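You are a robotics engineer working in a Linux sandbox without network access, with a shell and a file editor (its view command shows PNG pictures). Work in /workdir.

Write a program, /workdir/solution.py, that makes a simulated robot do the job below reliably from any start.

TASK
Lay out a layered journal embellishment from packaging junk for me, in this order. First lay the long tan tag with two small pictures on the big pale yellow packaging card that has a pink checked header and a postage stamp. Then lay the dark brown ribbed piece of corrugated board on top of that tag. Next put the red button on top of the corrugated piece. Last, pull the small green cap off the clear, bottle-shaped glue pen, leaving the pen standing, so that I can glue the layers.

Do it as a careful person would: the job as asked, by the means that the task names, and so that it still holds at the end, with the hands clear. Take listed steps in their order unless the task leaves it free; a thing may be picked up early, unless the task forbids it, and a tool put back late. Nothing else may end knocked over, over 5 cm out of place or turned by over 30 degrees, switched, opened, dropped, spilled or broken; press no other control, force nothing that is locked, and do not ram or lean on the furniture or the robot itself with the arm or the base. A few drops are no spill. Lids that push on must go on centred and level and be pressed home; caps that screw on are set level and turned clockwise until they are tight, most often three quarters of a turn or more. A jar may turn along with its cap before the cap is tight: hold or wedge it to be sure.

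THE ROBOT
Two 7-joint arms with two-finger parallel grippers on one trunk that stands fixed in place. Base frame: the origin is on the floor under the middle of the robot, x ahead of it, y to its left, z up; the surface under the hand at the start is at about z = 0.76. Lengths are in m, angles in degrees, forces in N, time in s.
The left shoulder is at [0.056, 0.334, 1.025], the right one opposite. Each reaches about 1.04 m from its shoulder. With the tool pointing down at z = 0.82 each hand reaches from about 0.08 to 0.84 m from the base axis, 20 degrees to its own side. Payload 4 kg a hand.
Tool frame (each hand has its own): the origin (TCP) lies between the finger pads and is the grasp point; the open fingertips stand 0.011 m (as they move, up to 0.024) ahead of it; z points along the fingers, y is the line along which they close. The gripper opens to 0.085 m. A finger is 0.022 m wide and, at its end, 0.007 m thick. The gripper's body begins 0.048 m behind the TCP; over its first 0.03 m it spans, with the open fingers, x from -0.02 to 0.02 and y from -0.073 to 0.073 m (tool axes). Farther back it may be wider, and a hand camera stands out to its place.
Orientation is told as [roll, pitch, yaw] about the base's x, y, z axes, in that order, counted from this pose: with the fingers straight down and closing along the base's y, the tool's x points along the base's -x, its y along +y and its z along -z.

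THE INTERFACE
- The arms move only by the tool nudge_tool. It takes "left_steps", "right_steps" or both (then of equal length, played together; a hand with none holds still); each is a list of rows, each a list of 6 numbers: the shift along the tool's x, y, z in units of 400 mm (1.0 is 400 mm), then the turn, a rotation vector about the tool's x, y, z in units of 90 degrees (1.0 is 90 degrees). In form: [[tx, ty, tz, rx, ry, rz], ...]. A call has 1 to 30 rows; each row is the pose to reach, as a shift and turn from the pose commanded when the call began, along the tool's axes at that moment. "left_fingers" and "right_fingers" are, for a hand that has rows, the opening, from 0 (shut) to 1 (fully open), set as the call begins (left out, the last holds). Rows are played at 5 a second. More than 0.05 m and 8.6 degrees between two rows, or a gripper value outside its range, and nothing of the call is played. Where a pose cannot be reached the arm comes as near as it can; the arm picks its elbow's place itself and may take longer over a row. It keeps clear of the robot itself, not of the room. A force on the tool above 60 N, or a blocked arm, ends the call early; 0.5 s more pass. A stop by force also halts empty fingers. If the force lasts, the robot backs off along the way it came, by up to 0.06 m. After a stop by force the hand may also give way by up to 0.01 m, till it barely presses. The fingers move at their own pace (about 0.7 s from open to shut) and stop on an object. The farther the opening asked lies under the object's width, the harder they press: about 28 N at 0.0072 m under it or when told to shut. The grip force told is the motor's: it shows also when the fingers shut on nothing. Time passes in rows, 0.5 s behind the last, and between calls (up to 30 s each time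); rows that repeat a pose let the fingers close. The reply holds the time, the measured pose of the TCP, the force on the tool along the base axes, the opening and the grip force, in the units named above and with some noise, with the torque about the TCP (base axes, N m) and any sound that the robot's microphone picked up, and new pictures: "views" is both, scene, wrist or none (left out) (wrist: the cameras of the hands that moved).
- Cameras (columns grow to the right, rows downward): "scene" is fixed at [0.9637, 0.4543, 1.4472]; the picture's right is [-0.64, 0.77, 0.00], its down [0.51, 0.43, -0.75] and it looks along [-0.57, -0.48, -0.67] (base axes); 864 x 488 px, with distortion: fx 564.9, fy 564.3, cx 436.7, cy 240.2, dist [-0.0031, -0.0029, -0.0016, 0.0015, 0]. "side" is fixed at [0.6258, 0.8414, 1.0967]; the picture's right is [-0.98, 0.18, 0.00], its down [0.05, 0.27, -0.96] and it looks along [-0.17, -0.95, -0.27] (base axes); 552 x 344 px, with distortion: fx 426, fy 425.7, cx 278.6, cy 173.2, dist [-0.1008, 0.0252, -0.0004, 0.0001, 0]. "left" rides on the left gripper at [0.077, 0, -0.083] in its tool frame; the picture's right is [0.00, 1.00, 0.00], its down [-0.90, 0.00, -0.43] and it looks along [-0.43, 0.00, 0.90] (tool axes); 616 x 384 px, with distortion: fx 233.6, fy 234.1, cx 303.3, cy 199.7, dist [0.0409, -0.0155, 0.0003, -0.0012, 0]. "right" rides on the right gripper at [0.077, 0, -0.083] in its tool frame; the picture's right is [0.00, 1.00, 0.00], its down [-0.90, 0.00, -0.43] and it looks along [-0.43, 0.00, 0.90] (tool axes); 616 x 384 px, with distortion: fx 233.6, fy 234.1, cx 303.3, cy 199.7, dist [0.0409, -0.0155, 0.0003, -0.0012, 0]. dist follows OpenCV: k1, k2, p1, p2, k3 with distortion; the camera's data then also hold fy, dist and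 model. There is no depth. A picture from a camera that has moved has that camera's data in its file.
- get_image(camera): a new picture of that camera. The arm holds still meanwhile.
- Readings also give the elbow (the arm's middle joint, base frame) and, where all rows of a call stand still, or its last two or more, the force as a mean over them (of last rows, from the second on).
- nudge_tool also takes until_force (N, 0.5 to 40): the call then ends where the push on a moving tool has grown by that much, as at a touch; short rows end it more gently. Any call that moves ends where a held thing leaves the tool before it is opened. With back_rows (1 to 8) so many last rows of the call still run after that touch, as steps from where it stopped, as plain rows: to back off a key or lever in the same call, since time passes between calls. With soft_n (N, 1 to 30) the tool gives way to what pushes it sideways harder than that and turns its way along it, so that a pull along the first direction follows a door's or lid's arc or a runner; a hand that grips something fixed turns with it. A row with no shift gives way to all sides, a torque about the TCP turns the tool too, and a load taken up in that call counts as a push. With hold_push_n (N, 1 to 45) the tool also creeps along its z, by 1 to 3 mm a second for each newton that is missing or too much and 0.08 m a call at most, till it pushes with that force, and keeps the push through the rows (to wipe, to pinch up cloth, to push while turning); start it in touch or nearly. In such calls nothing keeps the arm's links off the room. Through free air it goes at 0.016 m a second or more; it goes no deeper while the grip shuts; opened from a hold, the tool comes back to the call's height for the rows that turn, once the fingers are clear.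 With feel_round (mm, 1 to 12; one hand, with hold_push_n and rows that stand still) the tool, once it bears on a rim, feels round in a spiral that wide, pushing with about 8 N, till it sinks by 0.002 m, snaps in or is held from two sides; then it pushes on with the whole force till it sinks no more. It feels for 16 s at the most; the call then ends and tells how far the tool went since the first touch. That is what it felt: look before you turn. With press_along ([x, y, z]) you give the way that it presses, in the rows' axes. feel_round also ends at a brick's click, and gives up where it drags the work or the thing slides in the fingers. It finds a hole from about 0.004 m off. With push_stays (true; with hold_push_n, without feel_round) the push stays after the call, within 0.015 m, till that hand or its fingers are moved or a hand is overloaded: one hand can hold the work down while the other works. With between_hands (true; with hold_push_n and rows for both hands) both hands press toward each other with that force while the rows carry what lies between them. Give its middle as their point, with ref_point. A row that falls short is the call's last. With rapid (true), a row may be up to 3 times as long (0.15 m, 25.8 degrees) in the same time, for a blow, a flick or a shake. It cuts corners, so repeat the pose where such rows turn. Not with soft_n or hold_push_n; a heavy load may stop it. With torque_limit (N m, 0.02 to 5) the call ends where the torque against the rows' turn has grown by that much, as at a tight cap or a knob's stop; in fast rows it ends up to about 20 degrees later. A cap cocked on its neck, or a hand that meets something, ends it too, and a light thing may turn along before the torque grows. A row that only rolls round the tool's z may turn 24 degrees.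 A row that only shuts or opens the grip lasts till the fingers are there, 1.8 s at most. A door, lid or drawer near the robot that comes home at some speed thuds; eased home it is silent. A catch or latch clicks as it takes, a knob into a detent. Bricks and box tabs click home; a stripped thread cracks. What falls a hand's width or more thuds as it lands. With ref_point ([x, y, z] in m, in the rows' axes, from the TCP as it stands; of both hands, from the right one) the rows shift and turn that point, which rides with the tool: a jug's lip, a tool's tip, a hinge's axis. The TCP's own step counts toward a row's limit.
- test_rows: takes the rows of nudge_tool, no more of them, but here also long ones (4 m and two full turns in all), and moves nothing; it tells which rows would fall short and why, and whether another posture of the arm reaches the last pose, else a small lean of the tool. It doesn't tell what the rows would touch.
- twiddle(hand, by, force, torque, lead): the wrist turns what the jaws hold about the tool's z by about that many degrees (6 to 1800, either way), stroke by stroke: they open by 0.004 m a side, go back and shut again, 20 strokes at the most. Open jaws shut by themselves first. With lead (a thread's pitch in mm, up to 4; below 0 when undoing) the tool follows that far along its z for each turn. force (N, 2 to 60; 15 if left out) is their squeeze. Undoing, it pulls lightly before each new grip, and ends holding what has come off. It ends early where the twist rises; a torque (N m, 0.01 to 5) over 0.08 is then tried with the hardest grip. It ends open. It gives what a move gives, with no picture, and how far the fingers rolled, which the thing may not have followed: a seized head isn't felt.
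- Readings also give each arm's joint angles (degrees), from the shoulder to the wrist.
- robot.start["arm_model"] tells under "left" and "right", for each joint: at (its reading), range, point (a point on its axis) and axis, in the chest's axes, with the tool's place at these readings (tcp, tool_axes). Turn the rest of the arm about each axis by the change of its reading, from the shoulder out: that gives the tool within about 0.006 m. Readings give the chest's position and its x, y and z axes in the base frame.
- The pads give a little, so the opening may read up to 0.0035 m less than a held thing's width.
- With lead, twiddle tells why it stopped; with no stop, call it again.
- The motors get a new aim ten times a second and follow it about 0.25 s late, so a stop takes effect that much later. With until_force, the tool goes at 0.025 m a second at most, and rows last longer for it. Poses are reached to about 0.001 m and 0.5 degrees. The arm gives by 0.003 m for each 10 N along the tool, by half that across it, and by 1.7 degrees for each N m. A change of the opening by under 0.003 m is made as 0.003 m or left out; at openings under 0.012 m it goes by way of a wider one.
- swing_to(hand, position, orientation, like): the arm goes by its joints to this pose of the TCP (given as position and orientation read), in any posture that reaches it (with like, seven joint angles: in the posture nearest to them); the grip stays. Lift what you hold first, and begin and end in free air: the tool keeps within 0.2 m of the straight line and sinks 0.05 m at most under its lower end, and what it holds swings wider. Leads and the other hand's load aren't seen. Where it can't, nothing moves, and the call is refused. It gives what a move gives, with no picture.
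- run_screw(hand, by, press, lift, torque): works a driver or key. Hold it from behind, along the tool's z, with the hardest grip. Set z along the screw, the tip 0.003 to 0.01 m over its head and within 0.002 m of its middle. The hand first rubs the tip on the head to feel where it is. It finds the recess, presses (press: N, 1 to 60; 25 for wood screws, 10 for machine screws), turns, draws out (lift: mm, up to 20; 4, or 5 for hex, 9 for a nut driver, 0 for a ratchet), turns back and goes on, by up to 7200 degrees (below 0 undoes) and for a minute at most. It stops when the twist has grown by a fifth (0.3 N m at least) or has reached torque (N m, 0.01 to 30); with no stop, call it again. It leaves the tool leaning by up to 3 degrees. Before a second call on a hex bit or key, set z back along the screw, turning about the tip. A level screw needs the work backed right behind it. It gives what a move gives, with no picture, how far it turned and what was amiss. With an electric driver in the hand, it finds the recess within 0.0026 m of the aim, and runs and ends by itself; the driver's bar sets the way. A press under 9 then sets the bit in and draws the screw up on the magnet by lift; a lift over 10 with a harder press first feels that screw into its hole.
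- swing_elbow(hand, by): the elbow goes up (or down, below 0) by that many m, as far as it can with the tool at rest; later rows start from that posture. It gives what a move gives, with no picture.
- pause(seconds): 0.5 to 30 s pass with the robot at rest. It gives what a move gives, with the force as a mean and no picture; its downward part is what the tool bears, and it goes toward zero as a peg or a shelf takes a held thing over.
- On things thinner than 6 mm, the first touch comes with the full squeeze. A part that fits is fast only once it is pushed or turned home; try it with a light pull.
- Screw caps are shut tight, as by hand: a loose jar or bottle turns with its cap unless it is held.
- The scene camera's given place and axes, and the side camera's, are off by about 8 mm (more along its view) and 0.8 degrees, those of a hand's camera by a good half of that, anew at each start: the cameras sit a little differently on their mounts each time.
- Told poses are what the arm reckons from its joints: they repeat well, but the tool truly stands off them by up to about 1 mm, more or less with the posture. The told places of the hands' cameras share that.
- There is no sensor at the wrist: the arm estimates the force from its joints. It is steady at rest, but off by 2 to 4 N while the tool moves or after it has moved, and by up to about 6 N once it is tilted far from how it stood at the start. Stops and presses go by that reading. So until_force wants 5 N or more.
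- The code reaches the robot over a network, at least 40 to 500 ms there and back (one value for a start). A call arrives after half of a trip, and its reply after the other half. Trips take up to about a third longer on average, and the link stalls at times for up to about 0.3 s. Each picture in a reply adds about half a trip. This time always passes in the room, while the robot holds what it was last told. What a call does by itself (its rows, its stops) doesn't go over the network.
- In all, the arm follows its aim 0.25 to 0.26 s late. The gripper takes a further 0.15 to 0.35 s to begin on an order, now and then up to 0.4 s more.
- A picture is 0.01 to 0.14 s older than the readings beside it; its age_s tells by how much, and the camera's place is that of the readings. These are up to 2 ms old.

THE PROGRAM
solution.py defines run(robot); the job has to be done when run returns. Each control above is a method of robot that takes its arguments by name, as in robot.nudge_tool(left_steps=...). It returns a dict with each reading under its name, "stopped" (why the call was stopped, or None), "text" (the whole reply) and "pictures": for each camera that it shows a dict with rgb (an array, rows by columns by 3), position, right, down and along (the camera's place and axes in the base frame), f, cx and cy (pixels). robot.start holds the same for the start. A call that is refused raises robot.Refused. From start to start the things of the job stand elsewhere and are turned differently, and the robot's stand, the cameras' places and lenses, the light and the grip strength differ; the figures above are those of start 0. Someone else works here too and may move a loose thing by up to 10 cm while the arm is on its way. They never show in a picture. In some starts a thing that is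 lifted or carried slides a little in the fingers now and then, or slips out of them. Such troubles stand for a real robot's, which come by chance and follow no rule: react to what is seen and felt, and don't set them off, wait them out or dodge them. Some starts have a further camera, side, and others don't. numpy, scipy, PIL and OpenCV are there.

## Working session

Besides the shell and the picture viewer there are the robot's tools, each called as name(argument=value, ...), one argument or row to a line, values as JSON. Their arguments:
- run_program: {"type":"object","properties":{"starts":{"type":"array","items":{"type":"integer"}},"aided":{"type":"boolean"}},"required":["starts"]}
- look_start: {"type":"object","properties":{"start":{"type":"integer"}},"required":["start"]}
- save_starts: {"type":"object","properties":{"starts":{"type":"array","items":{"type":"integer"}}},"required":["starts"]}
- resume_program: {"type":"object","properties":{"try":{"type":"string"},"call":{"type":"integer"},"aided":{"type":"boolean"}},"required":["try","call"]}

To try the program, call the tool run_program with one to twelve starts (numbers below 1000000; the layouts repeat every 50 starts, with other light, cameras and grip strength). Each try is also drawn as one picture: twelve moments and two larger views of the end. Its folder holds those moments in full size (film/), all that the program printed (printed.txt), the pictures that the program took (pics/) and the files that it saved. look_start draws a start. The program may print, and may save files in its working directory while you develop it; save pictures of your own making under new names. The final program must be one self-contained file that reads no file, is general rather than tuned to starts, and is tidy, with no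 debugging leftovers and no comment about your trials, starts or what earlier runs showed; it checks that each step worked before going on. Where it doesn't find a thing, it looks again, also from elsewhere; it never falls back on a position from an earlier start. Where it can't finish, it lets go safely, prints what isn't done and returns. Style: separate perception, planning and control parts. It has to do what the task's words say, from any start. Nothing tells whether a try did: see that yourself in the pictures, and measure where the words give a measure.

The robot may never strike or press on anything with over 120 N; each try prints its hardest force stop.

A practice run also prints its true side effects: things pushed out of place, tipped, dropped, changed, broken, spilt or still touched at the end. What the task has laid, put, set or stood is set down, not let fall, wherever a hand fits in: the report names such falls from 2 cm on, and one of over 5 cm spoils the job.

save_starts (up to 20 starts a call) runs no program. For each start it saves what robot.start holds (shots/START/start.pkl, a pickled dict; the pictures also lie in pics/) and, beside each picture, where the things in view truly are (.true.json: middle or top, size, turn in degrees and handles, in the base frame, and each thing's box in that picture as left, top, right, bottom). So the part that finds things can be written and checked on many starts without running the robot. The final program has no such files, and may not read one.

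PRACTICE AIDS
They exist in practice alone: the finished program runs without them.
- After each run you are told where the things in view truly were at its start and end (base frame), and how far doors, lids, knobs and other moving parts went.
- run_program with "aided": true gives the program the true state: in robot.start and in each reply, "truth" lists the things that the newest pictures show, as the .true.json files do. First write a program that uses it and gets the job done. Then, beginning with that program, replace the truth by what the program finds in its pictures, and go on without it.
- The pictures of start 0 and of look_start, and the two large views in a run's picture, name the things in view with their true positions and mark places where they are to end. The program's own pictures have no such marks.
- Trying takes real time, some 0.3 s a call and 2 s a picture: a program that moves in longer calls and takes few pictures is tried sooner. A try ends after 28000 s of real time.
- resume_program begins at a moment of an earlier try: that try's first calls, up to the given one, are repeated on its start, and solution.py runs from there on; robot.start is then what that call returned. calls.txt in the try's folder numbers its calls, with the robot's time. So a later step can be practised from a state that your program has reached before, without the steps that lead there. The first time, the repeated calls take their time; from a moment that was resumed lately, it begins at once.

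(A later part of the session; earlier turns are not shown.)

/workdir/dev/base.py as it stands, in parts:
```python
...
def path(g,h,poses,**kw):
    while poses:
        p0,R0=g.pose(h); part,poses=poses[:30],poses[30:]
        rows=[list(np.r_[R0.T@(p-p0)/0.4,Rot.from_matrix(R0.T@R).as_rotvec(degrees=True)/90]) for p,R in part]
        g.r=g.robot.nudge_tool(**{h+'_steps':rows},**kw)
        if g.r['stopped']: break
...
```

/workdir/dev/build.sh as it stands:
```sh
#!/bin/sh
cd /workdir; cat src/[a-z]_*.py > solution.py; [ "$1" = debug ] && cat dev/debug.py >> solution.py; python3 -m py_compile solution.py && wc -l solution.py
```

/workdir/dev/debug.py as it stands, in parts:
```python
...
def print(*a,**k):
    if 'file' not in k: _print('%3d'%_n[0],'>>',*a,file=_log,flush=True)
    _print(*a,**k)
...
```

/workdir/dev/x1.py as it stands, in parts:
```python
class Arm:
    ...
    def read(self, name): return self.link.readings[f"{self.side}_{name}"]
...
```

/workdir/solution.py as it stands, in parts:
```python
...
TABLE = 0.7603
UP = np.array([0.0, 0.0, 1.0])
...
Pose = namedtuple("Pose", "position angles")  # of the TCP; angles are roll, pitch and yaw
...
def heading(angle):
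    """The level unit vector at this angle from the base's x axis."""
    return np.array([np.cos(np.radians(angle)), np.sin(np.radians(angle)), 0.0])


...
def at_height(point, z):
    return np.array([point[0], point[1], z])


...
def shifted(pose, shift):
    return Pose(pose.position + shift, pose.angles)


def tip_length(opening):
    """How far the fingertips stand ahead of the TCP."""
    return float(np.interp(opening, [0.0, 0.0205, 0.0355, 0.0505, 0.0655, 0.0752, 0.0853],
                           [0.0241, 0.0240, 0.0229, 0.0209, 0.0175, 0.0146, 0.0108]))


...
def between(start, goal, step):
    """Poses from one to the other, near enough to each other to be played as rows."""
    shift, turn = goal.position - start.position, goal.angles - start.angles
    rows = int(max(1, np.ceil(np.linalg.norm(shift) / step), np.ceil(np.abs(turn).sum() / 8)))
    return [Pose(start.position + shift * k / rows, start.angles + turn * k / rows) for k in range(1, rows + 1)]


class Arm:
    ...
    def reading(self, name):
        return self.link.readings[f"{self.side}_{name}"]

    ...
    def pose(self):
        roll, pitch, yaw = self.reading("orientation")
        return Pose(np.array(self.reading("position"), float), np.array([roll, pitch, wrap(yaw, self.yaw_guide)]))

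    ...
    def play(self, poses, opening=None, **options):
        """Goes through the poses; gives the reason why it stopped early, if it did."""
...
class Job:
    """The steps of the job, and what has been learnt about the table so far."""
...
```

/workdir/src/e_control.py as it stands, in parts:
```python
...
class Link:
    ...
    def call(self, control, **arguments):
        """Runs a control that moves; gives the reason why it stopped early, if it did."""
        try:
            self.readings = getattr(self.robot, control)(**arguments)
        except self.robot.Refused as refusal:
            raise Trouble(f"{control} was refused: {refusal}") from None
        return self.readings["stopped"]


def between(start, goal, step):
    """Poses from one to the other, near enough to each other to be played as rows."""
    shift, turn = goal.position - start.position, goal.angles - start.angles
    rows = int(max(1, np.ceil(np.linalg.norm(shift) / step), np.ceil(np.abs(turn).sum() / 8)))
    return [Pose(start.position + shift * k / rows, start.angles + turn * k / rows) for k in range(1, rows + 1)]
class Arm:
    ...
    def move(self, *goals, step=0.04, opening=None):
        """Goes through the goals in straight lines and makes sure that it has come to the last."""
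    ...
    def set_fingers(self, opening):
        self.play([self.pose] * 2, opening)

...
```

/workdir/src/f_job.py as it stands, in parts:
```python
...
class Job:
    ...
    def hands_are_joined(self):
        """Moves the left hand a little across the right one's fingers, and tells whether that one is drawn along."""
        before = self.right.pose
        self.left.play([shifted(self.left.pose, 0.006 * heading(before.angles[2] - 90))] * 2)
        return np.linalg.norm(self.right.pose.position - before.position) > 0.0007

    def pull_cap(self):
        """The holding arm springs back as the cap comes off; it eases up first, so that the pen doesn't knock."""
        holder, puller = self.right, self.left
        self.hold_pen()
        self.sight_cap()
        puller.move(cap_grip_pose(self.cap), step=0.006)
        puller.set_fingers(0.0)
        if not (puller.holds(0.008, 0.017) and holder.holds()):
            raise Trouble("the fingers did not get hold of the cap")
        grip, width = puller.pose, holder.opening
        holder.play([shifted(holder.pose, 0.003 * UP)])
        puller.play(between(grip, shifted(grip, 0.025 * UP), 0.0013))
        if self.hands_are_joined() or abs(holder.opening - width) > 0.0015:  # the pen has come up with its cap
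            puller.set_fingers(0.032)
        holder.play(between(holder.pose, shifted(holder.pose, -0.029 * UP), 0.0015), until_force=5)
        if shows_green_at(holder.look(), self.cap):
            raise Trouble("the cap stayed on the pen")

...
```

resume_program(
  try="051_start40",
  call=120,
  aided=true,
)

```text
start 40: the program ran to its end; ended at 272 s after 1 calls; force stops 0; side effects: corrugated is still touched; picture: runs/056_start40/film.png
truly, at the start (base frame, m): finished kraft tag middle [0.609, -0.303, 0.761], turned -103.0 degrees; cream hang card with a checked header middle [0.777, 0.145, 0.762], turned -85.0 degrees; piece of inked corrugated board middle [0.617, -0.058, 0.761], turned 87.0 degrees; red button middle [0.616, -0.106, 0.761], turned -82.0 degrees; glue pen middle [0.836, 0.032, 0.818], turned -116.0 degrees; blue button middle [0.565, 0.27, 0.761], turned -90.0 degrees; cap of the glue pen middle [0.835, 0.031, 0.871], turned -116.0 degrees; strip of white gauze middle [0.695, -0.28, 0.761], its own corners [[0.673, -0.21, 0.761], [0.681, -0.355, 0.76], [0.717, -0.353, 0.76], [0.707, -0.207, 0.762]], 96% lying open; blue side tab of the game carton middle [0.767, 0.269, 0.772], turned to -0.0 degrees (shut -5.0, open 150.0); short white slip of paper middle [0.65, -0.45, 0.76], its own corners [[0.641, -0.439, 0.76], [0.657, -0.461, 0.76], [0.662, -0.458, 0.76], [0.662, -0.458, 0.76]], 100% lying open; plain white card middle [0.803, 0.157, 0.76], turned -97.0 degrees; stapler arm middle [0.78, -0.028, 0.774], turned to -0.0 degrees (shut 0.0, open 7.0); barcode flap of the game carton middle [0.739, 0.352, 0.772], turned to -0.0 degrees (shut -5.0, open 150.0); staple magazine middle [0.777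, -0.05, 0.774], turned to -0.0 degrees (shut 0.0, open 4.0); rose-gold stapler middle [0.779, -0.061, 0.774], turned 13.0 degrees; windmill postage stamp middle [0.853, 0.177, 0.763], turned -86.0 degrees
truly, at the end (base frame, m): finished kraft tag middle [0.767, 0.142, 0.763], turned 8.0 degrees; cream hang card with a checked header middle [0.777, 0.145, 0.762], turned -85.0 degrees; piece of inked corrugated board middle [0.618, -0.057, 0.761], turned 89.0 degrees; red button middle [0.616, -0.106, 0.761], turned -82.0 degrees; glue pen middle [0.836, 0.032, 0.818], turned -116.0 degrees; staple magazine middle [0.777, -0.05, 0.774], turned to -0.0 degrees (shut 0.0, open 4.0); rose-gold stapler middle [0.779, -0.061, 0.774], turned 13.0 degrees; stapler arm middle [0.78, -0.028, 0.774], turned to -0.0 degrees (shut 0.0, open 7.0); brown kraft card middle [0.81, -0.039, 0.76], turned -56.0 degrees; strip of peeled liner middle [0.8, -0.18, 0.76], turned -90.0 degrees; aged tan card middle [0.839, 0.035, 0.761], turned -135.0 degrees; strip of white gauze middle [0.695, -0.28, 0.761], its own corners [[0.673, -0.21, 0.761], [0.681, -0.355, 0.76], [0.717, -0.353, 0.76], [0.707, -0.207, 0.762]], 96% lying open; cap of the glue pen middle [0.835, 0.031, 0.871], turned -116.0 degrees; strip of tape backing middle [0.862, 0.023, 0.762], its own corners [[0.853, 0.035, 0.763], [0.863, 0.008, 0.762], [0.871, 0.01, 0.762], [0.859, 0.038, 0.763]], 100% lying open; pale yellow card middle [0.872, -0.128, 0.76], turned -96.0 degrees; plain white card middle [0.803, 0.157, 0.76], turned -97.0 degrees
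truly, parts that move: blue side tab of the game carton turns from -5 (shut) to 150 (open) degrees: -0 at the start, -0.1 to -0 on the way, -0.1 at the end; stapler arm turns from 0 (shut) to 7 (open) degrees: -0 at the start, -0 to -0 on the way, -0 at the end; barcode flap of the game carton turns from -5 (shut) to 150 (open) degrees: -0 at the start, -0.2 to -0 on the way, -0.2 at the end; staple magazine turns from 0 (shut) to 4 (open) degrees: -0 at the start, -0 to -0 on the way, -0 at the end; punch lever turns from 0 (shut) to 22 (open) degrees: -0 at the start, -0 to -0 on the way, -0 at the end
{'time_s': 272.4, 'left_position': [0.6223, -0.0554, 0.7853], 'left_orientation': [-0.6, 0.1, 165.2], 'left_grip_width': 0.0331, 'left_gripper_force': 0.1, 'left_wrist_force': [-1.0, -1.3, 5.9], 'stopped': None}
{'name': 'piece of inked corrugated board', 'centre': [0.618, -0.057, 0.761], 'size': [0.049, 0.099, 0.004], 'yaw': 89.0, 'tilt': 1, 'foot_top_z': [0.758, 0.764]}
{'name': 'red button', 'centre': [0.616, -0.106, 0.761], 'size': [0.016, 0.016, 0.003], 'yaw': -82.0, 'tilt': 0, 'foot_top_z': [0.76, 0.763]}
```

```bash
cd /workdir; sh dev/build.sh; cat > dev/picks.py <<'E'
import sys,re,glob,numpy as np
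sys.path.insert(0,'/workdir')
def tip(o): return float(np.interp(o,[0.0,0.0205,0.0355,0.0505,0.0655,0.0752,0.0853],[0.0241,0.0240,0.0229,0.0209,0.0175,0.0146,0.0108]))
R=[]
for r in sys.argv[1:]:
  for d in sorted(glob.glob('/workdir/runs/%s_*'%r)):
    try: L=open(d+'/log.txt').read().split('\n')
    except: continue
    for i,l in enumerate(L):
        if 'set_fingers<pick' in l:
            g=lambda l:re.search(r'\[(.*?), (.*?), (.*?)\].*Fz (\S+) w (\S+) (\S+) q \[.*?\] ?(.*)',l)
            m=g(l); z=float(m[3]); w=float(m[5])
            td=[g(x) for x in L[max(0,i-14):i] if 'touch_down<pick' in x]
            out='ok'
            for x in L[i+1:i+40]:
                if '>> Trouble' in x: out=x.split('Trouble:')[1][:60]; break
                if 'set_fingers<put' in x or 'right_cap' in x: break
            R.append((w>0.025,(z-tip(w)-0.76)*1000,w,m[6],m[4],[('%.1f%s'%((float(t[3])-tip(float(t[5]))-0.76)*1000,'*' if t[7] else ''),t[4]) for t in td[1:]],d[-12:],out))
for r in sorted(R): print('P' if r[0] else 'b','%.1f'%r[1],*r[2:])
E
python3 dev/picks.py 042 045 046 047 049 050 | cut -c1-170
```

```text
1557 solution.py
b -0.8 0.0156 36.3 2.3 [('-0.7*', '1.2')] /045_start63 ok
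b -0.7 0.0161 13.4 2.8 [('-0.5*', '0.2')] /047_start78 ok
b -0.6 0.0159 22.0 1.5 [('-0.7*', '0.9')] 047_start101 ok
b -0.5 0.0159 35.7 3.2 [('-0.7*', '3.4')] 047_start101  the left hand fell short: stopped in row 6 (left hand): the
b -0.3 0.0157 18.4 4.1 [('-0.4*', '2.1')] /045_start22 ok
b -0.2 0.0156 25.8 3.3 [('-0.4*', '1.1')] /047_start79 ok
b -0.2 0.0161 18.3 3.7 [('-0.5*', '2.0')] /045_start56 ok
b -0.1 0.016 23.5 3.4 [('0.2*', '1.8')] /045_start62 ok
b -0.0 0.0161 18.5 4.2 [('-0.4*', '0.7')] /046_start56 ok
b 0.1 0.0156 27.2 2.7 [('-0.1*', '0.9')] /045_start60 ok
b 0.1 0.0159 37.3 3.0 [('-0.2*', '2.6')] /045_start53  the left hand fell short: stopped in row 4 (left hand): the
b 0.1 0.0161 37.3 2.7 [('0.1*', '1.6')] /047_start75 ok
b 0.2 0.0156 14.7 2.9 [('-0.0*', '2.1')] /045_start59 ok
b 0.2 0.0156 27.8 2.4 [('0.2*', '1.2')] /046_start60 ok
b 0.2 0.0157 22.4 3.4 [('0.2*', '2.7')] /047_start76 ok
b 0.2 0.0157 38.1 2.1 [('-0.2*', '1.5')] /045_start53 ok
b 0.2 0.0159 26.4 1.9 [('0.3*', '2.7')] 047_start102 ok
b 0.3 0.0155 22.3 3.0 [('0.1*', '1.2')] /045_start65 ok
b 0.3 0.0155 28.1 4.2 [('0.0*', '1.8')] /042_start61 ok
b 0.3 0.0156 12.7 0.8 [('0.2*', '-0.2')] /046_start59 ok
b 0.3 0.0156 17.5 1.8 [('0.1*', '0.6')] /047_start73 ok
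b 0.3 0.0156 23.7 2.8 [('0.4*', '1.6')] /047_start75 ok
b 0.3 0.0156 30.7 2.4 [('0.3*', '1.2')] /049_start30 ok
b 0.3 0.0157 27.9 3.5 [('0.1*', '3.2')] /047_start71 ok
b 0.3 0.016 33.5 2.2 [('0.3*', '1.9')] /045_start68 ok
b 0.4 0.0156 18.5 2.8 [('0.3*', '0.9')] 047_start100 ok
b 0.4 0.0156 23.1 2.3 [('0.2*', '1.3')] /047_start70  the red button slipped out.
b 0.4 0.0159 18.2 3.7 [('0.5*', '2.0')] /045_start66 ok
b 0.4 0.016 20.4 2.8 [('0.1*', '0.2')] /045_start64 ok
b 0.4 0.016 28.4 3.9 [('0.3*', '2.7')] /047_start71  the left hand fell short: stopped in row 7 (left hand): the
b 0.4 0.016 33.7 3.5 [('0.3*', '2.2')] /045_start68 ok
b 0.5 0.0157 12.6 2.3 [('0.4*', '1.3')] 047_start104 ok
b 0.5 0.0157 12.7 2.0 [('0.4*', '1.1')] 047_start104  the left hand fell short: stopped in row 6 (left hand): the
b 0.5 0.0158 13.6 1.7 [('0.2*', '0.0')] s/042_start7 ok
b 0.5 0.0159 19.7 3.1 [('0.6*', '1.6')] 047_start104  the right hand fell short: stopped in row 7 (right hand): t
b 0.6 0.0156 20.3 2.1 [('0.3*', '2.1')] /047_start74 ok
b 0.6 0.0159 12.4 0.5 [('0.2*', '-1.6')] /045_start67 ok
b 0.7 0.0156 17.0 1.7 [('0.5*', '1.2')] /042_start69 ok
b 1.1 0.0156 20.8 2.2 [('1.3*', '0.6')] /042_start19  the left hand fell short: stopped in row 9 (left hand): the
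b 1.3 0.0161 21.1 1.9 [('1.2*', '0.4')] /042_start19 ok
P -0.6 0.038 22.4 2.5 [('-0.6*', '3.1')] 047_start101 ok
P -0.5 0.038 19.6 3.6 [('-0.3*', '1.0')] /047_start78 ok
P -0.4 0.0384 22.1 2.0 [('-0.7*', '3.2')] /045_start63 ok
P -0.2 0.04 20.1 6.8 [('-0.7', '4.6')] /047_start79 ok
P -0.2 0.0388 20.6 3.5 [('-0.4*', '3.2')] /045_start22 ok
P -0.0 0.0375 17.7 3.4 [('-0.4*', '0.6')] /045_start56 ok
P -0.0 0.0375 18.2 3.8 [('-0.5*', '2.1')] /046_start56  the left hand fell short: stopped in row 4 (left hand): the
P -0.0 0.0391 17.4 2.1 [('-0.6*', '2.2')] /046_start56  the left hand fell short: stopped in row 2 (left hand): the
P 0.1 0.0376 21.7 3.3 [('0.1*', '0.5')] /047_start74 ok
P 0.1 0.0393 22.8 2.8 [('-0.1*', '2.3')] /045_start60 ok
P 0.1 0.0344 17.0 4.9 [('-0.5*', '2.3')] /046_start56 ok
P 0.1 0.0372 22.5 1.3 [('-0.1*', '-0.5')] /046_start60 ok
P 0.1 0.0381 23.0 3.2 [('0.0*', '1.8')] /042_start61  the left hand fell short: stopped in row 8 (left hand): the
P 0.2 0.0389 29.2 1.9 [('-0.2*', '1.1')] /045_start53 ok
P 0.2 0.038 18.1 0.8 [('0.3*', '0.7')] /047_start70 ok
P 0.2 0.038 20.6 2.1 [('0.0*', '-2.0')] /045_start64 ok
P 0.2 0.0388 21.1 2.9 [('0.3*', '1.9')] /047_start76 ok
P 0.3 0.0389 20.7 4.4 [('0.1*', '1.7')] /045_start65 ok
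P 0.3 0.0391 24.2 2.4 [('-0.1*', '0.5')] /049_start30 ok
P 0.4 0.0389 20.8 1.7 [('0.1*', '0.7')] /046_start59 ok
P 0.4 0.0382 18.1 1.1 [('0.2*', '0.1')] s/042_start7 ok
P 0.4 0.0392 18.4 1.7 [('-0.2*', '1.8')] /047_start73 ok
P 0.4 0.038 22.3 3.0 [('0.1*', '0.6')] /045_start68 ok
P 0.4 0.0381 21.0 2.1 [('0.2*', '0.8')] 047_start102 ok
P 0.5 0.0383 18.4 4.6 [('-0.1*', '2.6')] /045_start62 ok
P 0.5 0.0383 21.6 3.9 [('0.1*', '2.4')] /047_start71  the left hand fell short: stopped in row 10 (left hand): th
P 0.5 0.0369 17.1 4.4 [('0.1*', '2.8')] /045_start66 ok
P 0.5 0.0384 17.9 3.4 [('0.3*', '2.4')] 047_start100 ok
P 0.5 0.0372 20.9 1.7 [('0.0*', '1.2')] /045_start59 ok
P 0.5 0.0347 21.5 2.3 [('-0.1*', '1.5')] /047_start71 ok
P 0.6 0.0392 32.0 2.3 [('0.0*', '1.8')] /047_start75 ok
P 0.7 0.0389 19.3 2.2 [('0.4*', '0.5')] 047_start104 ok
P 0.7 0.0397 18.7 1.8 [('-0.1*', '0.0')] /042_start61 ok
P 0.7 0.0384 17.6 3.4 [('0.1*', '3.5')] /045_start66  the left hand fell short: stopped in row 3 (left hand): the
P 0.7 0.0384 18.9 -0.2 [('0.2*', '-1.4')] /045_start67 ok
P 0.7 0.0387 18.1 4.0 [('0.2*', '1.9')] /042_start69 ok
P 1.1 0.0387 19.6 3.6 [('0.8*', '0.8')] /042_start19 ok
```

```bash
cd /workdir; cat src/[a-z]_*.py > solution.py; cat >> solution.py <<'E'


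def run(robot):
    s = robot.start
    print({k: s[k] for k in ("time_s", "left_position", "left_orientation", "left_grip_width", "left_gripper_force", "left_wrist_force", "heard", "stopped") if k in s})
    r = robot.get_image(camera="left")
    for t in r.get("truth", []):
        if "corrug" in t["name"] or "red b" in t["name"]: print(t)
E
python3 -m py_compile solution.py
```

```text
(no output)
```

resume_program(
  try="051_start41",
  call=112,
  aided=true,
)

```text
start 41: the program ran to its end; ended at 284 s after 1 calls; force stops 0; side effects: none; picture: runs/057_start41/film.png
truly, at the start (base frame, m): finished kraft tag middle [0.545, -0.122, 0.761], turned -151.0 degrees; cream hang card with a checked header middle [0.777, 0.095, 0.762], turned -85.0 degrees; piece of inked corrugated board middle [0.519, 0.119, 0.761], turned -154.0 degrees; red button middle [0.615, 0.133, 0.761], turned 79.0 degrees; glue pen middle [0.836, -0.018, 0.818], turned -116.0 degrees; blue button middle [0.565, 0.22, 0.761], turned -90.0 degrees; strip of white gauze middle [0.695, -0.33, 0.761], its own corners [[0.673, -0.26, 0.761], [0.681, -0.405, 0.76], [0.717, -0.403, 0.76], [0.707, -0.257, 0.762]], 96% lying open; barcode flap of the game carton middle [0.739, 0.302, 0.772], turned to -0.0 degrees (shut -5.0, open 150.0); rose-gold stapler middle [0.779, -0.111, 0.774], turned 13.0 degrees; staple magazine middle [0.777, -0.1, 0.774], turned to -0.0 degrees (shut 0.0, open 4.0); stapler arm middle [0.78, -0.078, 0.774], turned to -0.0 degrees (shut 0.0, open 7.0); blue side tab of the game carton middle [0.767, 0.219, 0.772], turned to -0.0 degrees (shut -5.0, open 150.0); strip of peeled liner middle [0.8, -0.23, 0.76], turned -90.0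 degrees; cap of the glue pen middle [0.835, -0.019, 0.871], turned -116.0 degrees; brown kraft card middle [0.81, -0.089, 0.76], turned -56.0 degrees; long white offcut middle [0.774, 0.386, 0.76], turned -89.0 degrees
truly, at the end (base frame, m): finished kraft tag middle [0.765, 0.097, 0.763], turned -173.0 degrees; cream hang card with a checked header middle [0.778, 0.096, 0.762], turned -85.0 degrees; piece of inked corrugated board middle [0.614, 0.086, 0.761], turned -73.0 degrees; red button middle [0.615, 0.133, 0.761], turned 79.0 degrees; glue pen middle [0.836, -0.018, 0.818], turned -116.0 degrees; blue button middle [0.565, 0.22, 0.761], turned -90.0 degrees; plain white card middle [0.803, 0.107, 0.76], turned -97.0 degrees; blue side tab of the game carton middle [0.767, 0.219, 0.772], turned to -0.1 degrees (shut -5.0, open 150.0); stapler arm middle [0.78, -0.078, 0.774], turned to -0.0 degrees (shut 0.0, open 7.0); windmill postage stamp middle [0.853, 0.127, 0.763], turned -86.0 degrees; staple magazine middle [0.777, -0.1, 0.774], turned to -0.0 degrees (shut 0.0, open 4.0); barcode flap of the game carton middle [0.739, 0.302, 0.772], turned to -0.2 degrees (shut -5.0, open 150.0); aged tan card middle [0.839, -0.015, 0.761], turned -135.0 degrees; cap of the glue pen middle [0.835, -0.019, 0.871], turned -116.0 degrees; rose-gold stapler middle [0.779, -0.111, 0.774], turned 13.0 degrees; brown kraft card middle [0.81, -0.089, 0.76], turned -56.0 degrees
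truly, parts that move: barcode flap of the game carton turns from -5 (shut) to 150 (open) degrees: -0 at the start, -0.2 to -0 on the way, -0.2 at the end; staple magazine turns from 0 (shut) to 4 (open) degrees: -0 at the start, -0 to -0 on the way, -0 at the end; stapler arm turns from 0 (shut) to 7 (open) degrees: -0 at the start, -0 to -0 on the way, -0 at the end; blue side tab of the game carton turns from -5 (shut) to 150 (open) degrees: -0 at the start, -0.1 to -0 on the way, -0.1 at the end; punch lever turns from 0 (shut) to 22 (open) degrees: -0 at the start, -0 to -0 on the way, -0 at the end
{'time_s': 283.1, 'left_position': [0.6075, 0.088, 0.7853], 'left_orientation': [0.3, 0.1, -176.2], 'left_grip_width': 0.0328, 'left_gripper_force': 0.0, 'left_wrist_force': [-1.0, 0.0, 1.0], 'stopped': 'stopped in row 2 (left hand): the held thing left the tool; the commanded pose is now the measured one'}
{'name': 'piece of inked corrugated board', 'centre': [0.614, 0.086, 0.761], 'size': [0.049, 0.099, 0.004], 'yaw': -73.0, 'tilt': 1, 'foot_top_z': [0.758, 0.764]}
{'name': 'red button', 'centre': [0.615, 0.133, 0.761], 'size': [0.016, 0.016, 0.003], 'yaw': 79.0, 'tilt': 0, 'foot_top_z': [0.76, 0.763]}
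```

```bash
cd /workdir; cat src/[a-z]_*.py > solution.py; cat >> solution.py <<'E'


def run(robot):
    job = Job(robot); arm = job.left
    arm.yaw_guide = arm.reading("orientation")[2]
    def show():
        s = job.link.readings
        print("tips %.1f" % (1000 * (arm.pose.position[2] - tip_length(arm.opening) - TABLE)), {k: s[k] for k in ("time_s", "left_position", "left_grip_width", "left_wrist_force", "left_torque", "stopped") if k in s})
    show()
    r = robot.get_image(camera="left")
    for t in r.get("truth", []):
        if "corrug" in t["name"] or "red b" in t["name"]: print(t)
    low = Pose(at_height(arm.pose.position, TABLE + tip_length(arm.opening) - 0.005), arm.pose.angles)
    for _ in range(3):
        arm.play(between(arm.pose, low, 0.002), until_force=5); show()
    r = robot.get_image(camera="left")
    for t in r.get("truth", []):
        if "corrug" in t["name"] or "red b" in t["name"]: print(t)
E
python3 -m py_compile solution.py
```

```text
(no output)
```

resume_program(
  try="051_start40",
  call=118,
  aided=true,
)

```text
start 40: the program ran to its end; ended at 274 s after 5 calls; force stops 0; side effects: none; picture: runs/058_start40/film.png
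truly, at the start (base frame, m): finished kraft tag middle [0.609, -0.303, 0.761], turned -103.0 degrees; cream hang card with a checked header middle [0.777, 0.145, 0.762], turned -85.0 degrees; piece of inked corrugated board middle [0.617, -0.058, 0.761], turned 87.0 degrees; red button middle [0.616, -0.106, 0.761], turned -82.0 degrees; glue pen middle [0.836, 0.032, 0.818], turned -116.0 degrees; blue button middle [0.565, 0.27, 0.761], turned -90.0 degrees; cap of the glue pen middle [0.835, 0.031, 0.871], turned -116.0 degrees; strip of white gauze middle [0.695, -0.28, 0.761], its own corners [[0.673, -0.21, 0.761], [0.681, -0.355, 0.76], [0.717, -0.353, 0.76], [0.707, -0.207, 0.762]], 96% lying open; blue side tab of the game carton middle [0.767, 0.269, 0.772], turned to -0.0 degrees (shut -5.0, open 150.0); short white slip of paper middle [0.65, -0.45, 0.76], its own corners [[0.641, -0.439, 0.76], [0.657, -0.461, 0.76], [0.662, -0.458, 0.76], [0.662, -0.458, 0.76]], 100% lying open; plain white card middle [0.803, 0.157, 0.76], turned -97.0 degrees; stapler arm middle [0.78, -0.028, 0.774], turned to -0.0 degrees (shut 0.0, open 7.0); barcode flap of the game carton middle [0.739, 0.352, 0.772], turned to -0.0 degrees (shut -5.0, open 150.0); staple magazine middle [0.777, -0.05, 0.774], turned to -0.0 degrees (shut 0.0, open 4.0); rose-gold stapler middle [0.779, -0.061, 0.774], turned 13.0 degrees; windmill postage stamp middle [0.853, 0.177, 0.763], turned -86.0 degrees
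truly, at the end (base frame, m): finished kraft tag middle [0.767, 0.142, 0.763], turned 8.0 degrees; cream hang card with a checked header middle [0.777, 0.145, 0.762], turned -85.0 degrees; piece of inked corrugated board middle [0.617, -0.058, 0.761], turned 87.0 degrees; red button middle [0.616, -0.106, 0.761], turned -82.0 degrees; glue pen middle [0.836, 0.032, 0.818], turned -116.0 degrees; staple magazine middle [0.777, -0.05, 0.774], turned to -0.0 degrees (shut 0.0, open 4.0); rose-gold stapler middle [0.779, -0.061, 0.774], turned 13.0 degrees; stapler arm middle [0.78, -0.028, 0.774], turned to -0.0 degrees (shut 0.0, open 7.0); brown kraft card middle [0.81, -0.039, 0.76], turned -56.0 degrees; strip of peeled liner middle [0.8, -0.18, 0.76], turned -90.0 degrees; aged tan card middle [0.839, 0.035, 0.761], turned -135.0 degrees; strip of white gauze middle [0.695, -0.28, 0.761], its own corners [[0.673, -0.21, 0.761], [0.681, -0.355, 0.76], [0.717, -0.353, 0.76], [0.707, -0.207, 0.762]], 96% lying open; cap of the glue pen middle [0.835, 0.031, 0.871], turned -116.0 degrees; strip of tape backing middle [0.862, 0.023, 0.762], its own corners [[0.853, 0.035, 0.763], [0.863, 0.008, 0.762], [0.871, 0.01, 0.762], [0.859, 0.038, 0.763]], 100% lying open; pale yellow card middle [0.872, -0.128, 0.76], turned -96.0 degrees; plain white card middle [0.803, 0.157, 0.76], turned -97.0 degrees
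truly, parts that move: blue side tab of the game carton turns from -5 (shut) to 150 (open) degrees: -0 at the start, -0.1 to -0 on the way, -0.1 at the end; stapler arm turns from 0 (shut) to 7 (open) degrees: -0 at the start, -0 to -0 on the way, -0 at the end; barcode flap of the game carton turns from -5 (shut) to 150 (open) degrees: -0 at the start, -0.2 to -0 on the way, -0.2 at the end; staple magazine turns from 0 (shut) to 4 (open) degrees: -0 at the start, -0 to -0 on the way, -0 at the end; punch lever turns from 0 (shut) to 22 (open) degrees: -0 at the start, -0 to -0 on the way, -0 at the end
tips -0.3 {'time_s': 270.1, 'left_position': [0.6227, -0.0532, 0.7805], 'left_grip_width': 0.0524, 'left_wrist_force': [-0.3, 0.6, 2.5], 'left_torque': [-0.13, 0.0, 0.0], 'stopped': "stopped in row 7 (left hand): the force on the tool changed by as much as was asked; the commanded pose now lies on the row's line, as far along as the tool got"}
{'name': 'piece of inked corrugated board', 'centre': [0.617, -0.058, 0.761], 'size': [0.049, 0.099, 0.004], 'yaw': 87.0, 'tilt': 1, 'foot_top_z': [0.758, 0.764]}
{'name': 'red button', 'centre': [0.616, -0.106, 0.761], 'size': [0.016, 0.016, 0.003], 'yaw': -82.0, 'tilt': 0, 'foot_top_z': [0.76, 0.763]}
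tips -0.3 {'time_s': 271.6, 'left_position': [0.6224, -0.0535, 0.7805], 'left_grip_width': 0.0524, 'left_wrist_force': [-0.8, 0.7, 3.1], 'left_torque': [-0.14, -0.01, 0.05], 'stopped': "stopped in row 3 (left hand): the force on the tool changed by as much as was asked; the commanded pose now lies on the row's line, as far along as the tool got"}
tips -0.3 {'time_s': 273.0, 'left_position': [0.6226, -0.0533, 0.7805], 'left_grip_width': 0.0524, 'left_wrist_force': [-0.4, 0.9, 3.6], 'left_torque': [-0.15, 0.02, 0.03], 'stopped': "stopped in row 3 (left hand): the force on the tool changed by as much as was asked; the commanded pose now lies on the row's line, as far along as the tool got"}
tips -0.3 {'time_s': 274.4, 'left_position': [0.6225, -0.0534, 0.7805], 'left_grip_width': 0.0524, 'left_wrist_force': [-0.9, 1.0, 3.3], 'left_torque': [-0.16, -0.06, 0.01], 'stopped': "stopped in row 3 (left hand): the force on the tool changed by as much as was asked; the commanded pose now lies on the row's line, as far along as the tool got"}
{'name': 'piece of inked corrugated board', 'centre': [0.617, -0.058, 0.761], 'size': [0.049, 0.099, 0.004], 'yaw': 87.0, 'tilt': 1, 'foot_top_z': [0.758, 0.764]}
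{'name': 'red button', 'centre': [0.616, -0.106, 0.761], 'size': [0.016, 0.016, 0.003], 'yaw': -82.0, 'tilt': 0, 'foot_top_z': [0.76, 0.763]}
```

```bash
cd /workdir; python3 - <<'E'
p='src/f_job.py'; s=open(p).read()
old='''        before = self.right.pose
        self.left.play([shifted(self.left.pose, 0.006 * heading(before.angles[2] - 90))] * 2)
        return np.linalg.norm(self.right.pose.position - before.position) > 0.0007
'''
new='''        before, across = self.right.pose.position, heading(self.right.pose.angles[2] - 90)
        self.left.play([shifted(self.left.pose, 0.006 * across)] * 2)
        return (self.right.pose.position - before) @ across > 0.0015
'''
assert old in s; s=s.replace(old,new)
old='''        if self.hands_are_joined() or abs(holder.opening - width) > 0.0015:  # the pen has come up with its cap
            puller.set_fingers(0.032)
'''
new='''        popped = self.link.heard("pop")
        pen_came_up = self.hands_are_joined() or abs(holder.opening - width) > 0.0015
        if pen_came_up and not popped:
            puller.set_fingers(0.032)
'''
assert old in s; s=s.replace(old,new); open(p,'w').write(s)
p='src/e_control.py'; s=open(p).read()
old='''        return self.readings["stopped"]

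'''
new='''        return self.readings["stopped"]

    def heard(self, sound):
        """Whether the microphone picked this up during the last move."""
        return sound in str(self.readings.get("heard"))

'''
assert s.count(old)==1; s=s.replace(old,new); open(p,'w').write(s)
E
cat src/[a-z]_*.py > solution.py; cat >> solution.py <<'E'


def run(robot):
    job = Job(robot)
    holder, puller = job.right, job.left
    puller.asked_opening, holder.asked_opening = 0.0, 0.012
    puller.yaw_guide, holder.yaw_guide = puller.reading("orientation")[2], holder.reading("orientation")[2]
    grip = puller.pose
    def test(name):
        popped = job.link.heard("pop"); before = holder.pose.position
        joined = job.hands_are_joined(); d = holder.pose.position - before
        print(name, "popped", popped, "joined", joined, "across %.1f" % (1000 * d @ heading(holder.pose.angles[2] - 90)), "norm %.1f" % (1000 * np.linalg.norm(d)), holder.opening)
        puller.play([shifted(puller.pose, -0.006 * heading(holder.pose.angles[2] - 90))] * 2)
    puller.play(between(grip, shifted(grip, 0.005 * UP), 0.0013)); test("short pull")
    puller.play(between(puller.pose, grip, 0.0013))
    holder.set_fingers(0.036); puller.play(between(puller.pose, shifted(grip, 0.012 * UP), 0.0013)); holder.set_fingers(0.012); test("pen slid 12")
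    holder.set_fingers(0.036); puller.play(between(puller.pose, shifted(grip, 0.025 * UP), 0.0013)); holder.set_fingers(0.012); test("pen slid 25")
    holder.set_fingers(0.036); puller.play(between(puller.pose, grip, 0.0013)); holder.set_fingers(0.012)
    puller.play(between(puller.pose, shifted(grip, 0.025 * UP), 0.0013)); test("real pull")
E
python3 -m py_compile solution.py
```

```text
(no output)
```

resume_program(
  try="051_start46",
  call=205,
)

```text
start 46: the program ran to its end; ended at 454 s after 20 calls; force stops 0; side effects: glue pen is still touched; glue pen/cap is still touched; picture: runs/059_start46/film.png
truly, at the start (base frame, m): finished kraft tag middle [0.572, 0.072, 0.761], turned 100.0 degrees; cream hang card with a checked header middle [0.777, 0.145, 0.762], turned -85.0 degrees; piece of inked corrugated board middle [0.487, 0.051, 0.761], turned 4.0 degrees; red button middle [0.572, -0.206, 0.761], turned -169.0 degrees; glue pen middle [0.836, 0.032, 0.818], turned -116.0 degrees; blue button middle [0.565, 0.27, 0.761], turned -90.0 degrees; blue side tab of the game carton middle [0.767, 0.269, 0.772], turned to -0.0 degrees (shut -5.0, open 150.0); barcode flap of the game carton middle [0.739, 0.352, 0.772], turned to -0.0 degrees (shut -5.0, open 150.0); cap of the glue pen middle [0.835, 0.031, 0.871], turned -116.0 degrees; plain white card middle [0.803, 0.157, 0.76], turned -97.0 degrees; strip of white gauze middle [0.695, -0.28, 0.761], its own corners [[0.673, -0.21, 0.761], [0.681, -0.355, 0.76], [0.717, -0.353, 0.76], [0.707, -0.207, 0.762]], 96% lying open
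truly, at the end (base frame, m): finished kraft tag middle [0.757, 0.155, 0.762], turned -173.0 degrees; cream hang card with a checked header middle [0.777, 0.145, 0.762], turned -85.0 degrees; piece of inked corrugated board middle [0.758, 0.147, 0.764], turned 109.0 degrees; red button middle [0.759, 0.152, 0.767], turned 171.0 degrees; glue pen middle [0.837, 0.033, 0.82], turned -117.0 degrees; cap of the glue pen middle [0.834, 0.031, 0.898], turned -119.0 degrees; aged tan card middle [0.839, 0.035, 0.761], turned -134.0 degrees; strip of tape backing middle [0.862, 0.023, 0.762], its own corners [[0.853, 0.034, 0.763], [0.863, 0.008, 0.762], [0.871, 0.01, 0.763], [0.859, 0.038, 0.763]], 100% lying open; stapler arm middle [0.78, -0.028, 0.774], turned to -0.0 degrees (shut 0.0, open 7.0); thin torn strip middle [0.892, 0.051, 0.76], its own corners [[0.879, 0.07, 0.76], [0.896, 0.027, 0.76], [0.899, 0.027, 0.76], [0.897, 0.053, 0.76]], 100% lying open; brown kraft card middle [0.81, -0.039, 0.76], turned -56.0 degrees; staple magazine middle [0.777, -0.05, 0.774], turned to -0.0 degrees (shut 0.0, open 4.0); scrap of clear film middle [0.917, 0.035, 0.761], its own corners [[0.901, 0.053, 0.761], [0.91, 0.013, 0.761], [0.939, 0.02, 0.761], [0.92, 0.056, 0.761]], 100% lying open; angular white scrap middle [0.913, -0.002, 0.76], turned -71.0 degrees; rose-gold stapler middle [0.779, -0.061, 0.774], turned 13.0 degrees; small postmarked scrap middle [0.921, -0.032, 0.761], turned -76.0 degrees
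truly, parts that move: blue side tab of the game carton turns from -5 (shut) to 150 (open) degrees: -0 at the start, -0 to -0 on the way, -0 at the end; barcode flap of the game carton turns from -5 (shut) to 150 (open) degrees: -0 at the start, -0 to -0 on the way, -0 at the end; stapler arm turns from 0 (shut) to 7 (open) degrees: -0 at the start, -0 to -0 on the way, -0 at the end; staple magazine turns from 0 (shut) to 4 (open) degrees: -0 at the start, -0 to -0 on the way, -0 at the end
short pull popped False joined True across 4.0 norm 4.2 0.0265
pen slid 12 popped False joined True across 4.3 norm 4.6 0.0281
pen slid 25 popped False joined True across 3.5 norm 3.7 0.0288
real pull popped True joined False across 0.0 norm 0.1 0.0265
```

```bash
cd /workdir; sh dev/build.sh; md5sum solution.py; cp solution.py /tmp/solution_final2.py; diff /tmp/solution_final1.py solution.py; awk 'length>120' solution.py | wc -l; ls runs | sed 's/.*_start//' | sort -n | uniq | tr '\n' ' '
```

```text
1563 solution.py
6a6a17644fadaf25f63d6116df538d1f  solution.py
954a955,958
>     def heard(self, sound):
>         """Whether the microphone picked this up during the last move."""
>         return sound in str(self.readings.get("heard"))
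> 
1409,1411c1413,1415
<         before = self.right.pose
<         self.left.play([shifted(self.left.pose, 0.006 * heading(before.angles[2] - 90))] * 2)
<         return np.linalg.norm(self.right.pose.position - before.position) > 0.0007
---
>         before, across = self.right.pose.position, heading(self.right.pose.angles[2] - 90)
>         self.left.play([shifted(self.left.pose, 0.006 * across)] * 2)
>         return (self.right.pose.position - before) @ across > 0.0015
1425c1429,1431
<         if self.hands_are_joined() or abs(holder.opening - width) > 0.0015:  # the pen has come up with its cap
---
>         popped = self.link.heard("pop")
>         pen_came_up = self.hands_are_joined() or abs(holder.opening - width) > 0.0015
>         if pen_came_up and not popped:
0
0 1 2 3 4 5 6 7 8 9 10 11 12 13 14 15 16 17 18 19 20 21 22 23 24 25 26 27 28 29 30 31 32 33 34 35 36 37 38 39 40 41 42 43 44 45 46 47 48 49 50 51 52 53 54 55 56 57 58 59 60 61 62 63 64 65 66 67 68 69 70 71 72 73 74 75 76 77 78 79 100 101 102 104 115 
```

run_program(
  starts=[246,301,305,309,312,317,323,328,334,338,341,349],
  aided=false,
)

```text
start 246: the program ran to its end; ended at 624 s after 286 calls; force stops 0; side effects: none; picture: runs/060_start246/film.png
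truly, at the start (base frame, m): finished kraft tag middle [0.572, 0.072, 0.761], turned 100.0 degrees; cream hang card with a checked header middle [0.777, 0.145, 0.762], turned -85.0 degrees; piece of inked corrugated board middle [0.487, 0.051, 0.761], turned 4.0 degrees; red button middle [0.572, -0.206, 0.761], turned -169.0 degrees; glue pen middle [0.836, 0.032, 0.818], turned -116.0 degrees; blue button middle [0.565, 0.27, 0.761], turned -90.0 degrees; strip of white gauze middle [0.695, -0.28, 0.761], its own corners [[0.673, -0.21, 0.761], [0.681, -0.355, 0.76], [0.717, -0.353, 0.76], [0.707, -0.207, 0.762]], 96% lying open; rose-gold stapler middle [0.779, -0.061, 0.774], turned 13.0 degrees; staple magazine middle [0.777, -0.05, 0.774], turned to -0.0 degrees (shut 0.0, open 4.0); stapler arm middle [0.78, -0.028, 0.774], turned to -0.0 degrees (shut 0.0, open 7.0); cap of the glue pen middle [0.835, 0.031, 0.871], turned -116.0 degrees; strip of peeled liner middle [0.8, -0.18, 0.76], turned -90.0 degrees; blue side tab of the game carton middle [0.767, 0.269, 0.772], turned to -0.0 degrees (shut -5.0, open 150.0); barcode flap of the game carton middle [0.739, 0.352, 0.772], turned to -0.0 degrees (shut -5.0, open 150.0); brown kraft card middle [0.81, -0.039, 0.76], turned -56.0 degrees; plain white card middle [0.803, 0.157, 0.76], turned -97.0 degrees
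truly, at the end (base frame, m): finished kraft tag middle [0.753, 0.153, 0.763], turned 170.0 degrees; cream hang card with a checked header middle [0.777, 0.146, 0.762], turned -86.0 degrees; piece of inked corrugated board middle [0.756, 0.155, 0.764], turned 95.0 degrees; red button middle [0.758, 0.16, 0.767], turned 159.0 degrees; glue pen middle [0.835, 0.03, 0.818], turned -116.0 degrees; blue button middle [0.565, 0.27, 0.761], turned -90.0 degrees; short white slip of paper middle [0.65, -0.45, 0.76], its own corners [[0.641, -0.439, 0.76], [0.657, -0.461, 0.76], [0.662, -0.458, 0.76], [0.662, -0.458, 0.76]], 100% lying open; strip of white gauze middle [0.695, -0.28, 0.761], its own corners [[0.673, -0.21, 0.761], [0.681, -0.355, 0.76], [0.717, -0.353, 0.76], [0.707, -0.207, 0.762]], 96% lying open; barcode flap of the game carton middle [0.739, 0.352, 0.771], turned to -1.1 degrees (shut -5.0, open 150.0); long white offcut middle [0.774, 0.436, 0.76], turned -89.0 degrees; blank manila tag middle [0.76, 0.55, 0.76], turned -84.0 degrees
truly, parts that move: staple magazine turns from 0 (shut) to 4 (open) degrees: -0 at the start, -0 to -0 on the way, -0 at the end; stapler arm turns from 0 (shut) to 7 (open) degrees: -0 at the start, -0 to -0 on the way, -0 at the end; blue side tab of the game carton turns from -5 (shut) to 150 (open) degrees: -0 at the start, -0.5 to -0 on the way, -0.5 at the end; barcode flap of the game carton turns from -5 (shut) to 150 (open) degrees: -0 at the start, -1.1 to -0 on the way, -1.1 at the end; punch lever turns from 0 (shut) to 22 (open) degrees: -0 at the start, -0 to -0 on the way, -0 at the end; narrow dust flap of the white box turns from 155 (shut) to 0 (open) degrees: -0 at the start, -0 to -0 on the way, -0 at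 the end
Done: looking over the table.
Done: laying the tag on the card.
Trouble: the left hand fell short: stopped in row 6 (left hand): the held thing left the tool; the commanded pose is now the measured one.
Trouble: the left hand fell short: stopped in row 7 (left hand): the held thing left the tool; the commanded pose is now the measured one.
Done: laying the corrugated piece on the tag.
Trouble: the left hand fell short: stopped in row 5 (left hand): the held thing left the tool; the commanded pose is now the measured one.
Trouble: the fingers did not get hold of the red button.
Trouble: the fingers did not get hold of the red button.
Trouble: the fingers did not get hold of the red button.
Done: putting the red button on the piece.
Done: pulling the cap off the glue pen.
Done: setting the cap down.
Done: checking the layers and clearing the hands.

start 301: the program ran to its end; ended at 370 s after 180 calls; force stops 0; side effects: none; picture: runs/060_start301/film.png
truly, at the start (base frame, m): finished kraft tag middle [0.533, -0.178, 0.761], turned 150.0 degrees; cream hang card with a checked header middle [0.727, 0.145, 0.762], turned -85.0 degrees; piece of inked corrugated board middle [0.459, 0.124, 0.761], turned -48.0 degrees; red button middle [0.434, -0.139, 0.761], turned 161.0 degrees; glue pen middle [0.786, 0.032, 0.818], turned -116.0 degrees; blue button middle [0.515, 0.27, 0.761], turned -90.0 degrees; strip of white gauze middle [0.645, -0.28, 0.761], its own corners [[0.623, -0.21, 0.761], [0.631, -0.355, 0.76], [0.667, -0.352, 0.76], [0.657, -0.206, 0.762]], 96% lying open; cap of the glue pen middle [0.785, 0.031, 0.871], turned -116.0 degrees; blue side tab of the game carton middle [0.716, 0.269, 0.772], turned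 to -0.0 degrees (shut -5.0, open 150.0)
truly, at the end (base frame, m): finished kraft tag middle [0.714, 0.147, 0.763], turned -173.0 degrees; cream hang card with a checked header middle [0.727, 0.146, 0.762], turned -85.0 degrees; piece of inked corrugated board middle [0.721, 0.152, 0.764], turned -72.0 degrees; red button middle [0.72, 0.148, 0.767], turned -141.0 degrees; glue pen middle [0.786, 0.031, 0.818], turned -116.0 degrees; short white slip of paper middle [0.6, -0.45, 0.76], its own corners [[0.591, -0.439, 0.76], [0.608, -0.461, 0.76], [0.612, -0.458, 0.76], [0.612, -0.458, 0.76]], 100% lying open; blue button middle [0.515, 0.27, 0.761], turned -90.0 degrees; strip of white gauze middle [0.645, -0.28, 0.761], its own corners [[0.623, -0.21, 0.761], [0.631, -0.355, 0.76], [0.667, -0.352, 0.76], [0.657, -0.206, 0.762]], 96% lying open; barcode flap of the game carton middle [0.689, 0.352, 0.771], turned to -0.6 degrees (shut -5.0, open 150.0); long white offcut middle [0.724, 0.436, 0.76], turned -89.0 degrees; blank manila tag middle [0.71, 0.55, 0.76], turned -84.0 degrees; blue side tab of the game carton middle [0.716, 0.269, 0.771], turned to -0.3 degrees (shut -5.0, open 150.0)
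truly, parts that move: blue side tab of the game carton turns from -5 (shut) to 150 (open) degrees: -0 at the start, -0.3 to -0 on the way, -0.3 at the end; barcode flap of the game carton turns from -5 (shut) to 150 (open) degrees: -0 at the start, -0.6 to -0 on the way, -0.6 at the end; punch lever turns from 0 (shut) to 22 (open) degrees: -0 at the start, -0 to -0 on the way, -0 at the end; staple magazine turns from 0 (shut) to 4 (open) degrees: -0 at the start, -0 to -0 on the way, -0 at the end; stapler arm turns from 0 (shut) to 7 (open) degrees: -0 at the start, -0 to -0 on the way, -0 at the end; narrow dust flap of the white box turns from 155 (shut) to 0 (open) degrees: -0 at the start, -0 to -0 on the way, -0 at the end
Done: looking over the table.
Done: laying the tag on the card.
Done: laying the corrugated piece on the tag.
Done: putting the red button on the piece.
Done: pulling the cap off the glue pen.
Done: setting the cap down.
Done: checking the layers and clearing the hands.

start 305: the program ran to its end; ended at 394 s after 190 calls; force stops 0; side effects: none; picture: runs/060_start305/film.png
truly, at the start (base frame, m): finished kraft tag middle [0.419, -0.226, 0.761], turned 37.0 degrees; cream hang card with a checked header middle [0.727, 0.095, 0.762], turned -85.0 degrees; piece of inked corrugated board middle [0.446, 0.168, 0.761], turned 171.0 degrees; red button middle [0.557, 0.03, 0.761], turned 169.0 degrees; glue pen middle [0.786, -0.018, 0.818], turned -116.0 degrees; strip of white gauze middle [0.645, -0.33, 0.761], its own corners [[0.623, -0.26, 0.761], [0.631, -0.405, 0.76], [0.667, -0.403, 0.76], [0.657, -0.256, 0.762]], 96% lying open; rose-gold stapler middle [0.729, -0.111, 0.774], turned 13.0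 degrees; staple magazine middle [0.727, -0.1, 0.774], turned to -0.0 degrees (shut 0.0, open 4.0); blue button middle [0.515, 0.22, 0.761], turned -90.0 degrees; stapler arm middle [0.73, -0.078, 0.774], turned to -0.0 degrees (shut 0.0, open 7.0); strip of peeled liner middle [0.75, -0.23, 0.76], turned -90.0 degrees; cap of the glue pen middle [0.785, -0.019, 0.871], turned -116.0 degrees; brown kraft card middle [0.76, -0.089, 0.76], turned -56.0 degrees; short white slip of paper middle [0.6, -0.5, 0.76], its own corners [[0.591, -0.489, 0.76], [0.607, -0.511, 0.76], [0.612, -0.508, 0.76], [0.612, -0.508, 0.76]], 100% lying open; pale yellow card middle [0.822, -0.178, 0.76], turned -96.0 degrees; punch lever middle [0.805, -0.42, 0.81], turned to -0.0 degrees (shut 0.0, open 22.0)
truly, at the end (base frame, m): finished kraft tag middle [0.717, 0.093, 0.763], turned 7.0 degrees; cream hang card with a checked header middle [0.728, 0.095, 0.762], turned -85.0 degrees; piece of inked corrugated board middle [0.713, 0.1, 0.764], turned -71.0 degrees; red button middle [0.71, 0.095, 0.767], turned 156.0 degrees; glue pen middle [0.786, -0.019, 0.818], turned -116.0 degrees; short white slip of paper middle [0.6, -0.5, 0.76], its own corners [[0.591, -0.489, 0.76], [0.607, -0.511, 0.76], [0.612, -0.508, 0.76], [0.612, -0.508, 0.76]], 100% lying open; blue button middle [0.515, 0.22, 0.761], turned -90.0 degrees; strip of white gauze middle [0.645, -0.33, 0.761], its own corners [[0.623, -0.26, 0.761], [0.631, -0.405, 0.76], [0.667, -0.403, 0.76], [0.657, -0.256, 0.762]], 96% lying open; barcode flap of the game carton middle [0.689, 0.302, 0.771], turned to -0.6 degrees (shut -5.0, open 150.0); blank manila tag middle [0.71, 0.5, 0.76], turned -84.0 degrees; long white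 offcut middle [0.724, 0.386, 0.76], turned -89.0 degrees; punch lever middle [0.805, -0.42, 0.81], turned to -0.0 degrees (shut 0.0, open 22.0); blue side tab of the game carton middle [0.717, 0.219, 0.771], turned to -0.3 degrees (shut -5.0, open 150.0)
truly, parts that move: staple magazine turns from 0 (shut) to 4 (open) degrees: -0 at the start, -0 to -0 on the way, -0 at the end; stapler arm turns from 0 (shut) to 7 (open) degrees: -0 at the start, -0 to -0 on the way, -0 at the end; punch lever turns from 0 (shut) to 22 (open) degrees: -0 at the start, -0 to -0 on the way, -0 at the end; blue side tab of the game carton turns from -5 (shut) to 150 (open) degrees: -0 at the start, -0.3 to -0 on the way, -0.3 at the end; barcode flap of the game carton turns from -5 (shut) to 150 (open) degrees: -0 at the start, -0.6 to -0 on the way, -0.6 at the end; narrow dust flap of the white box turns from 155 (shut) to 0 (open) degrees: -0 at the start, -0 to -0 on the way, -0 at the end
Done: looking over the table.
Done: laying the tag on the card.
Done: laying the corrugated piece on the tag.
Trouble: the red button is no longer where it was.
Done: putting the red button on the piece.
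Done: pulling the cap off the glue pen.
Done: setting the cap down.
Done: checking the layers and clearing the hands.

start 309: the program ran to its end; ended at 457 s after 214 calls; force stops 0; side effects: none; picture: runs/060_start309/film.png
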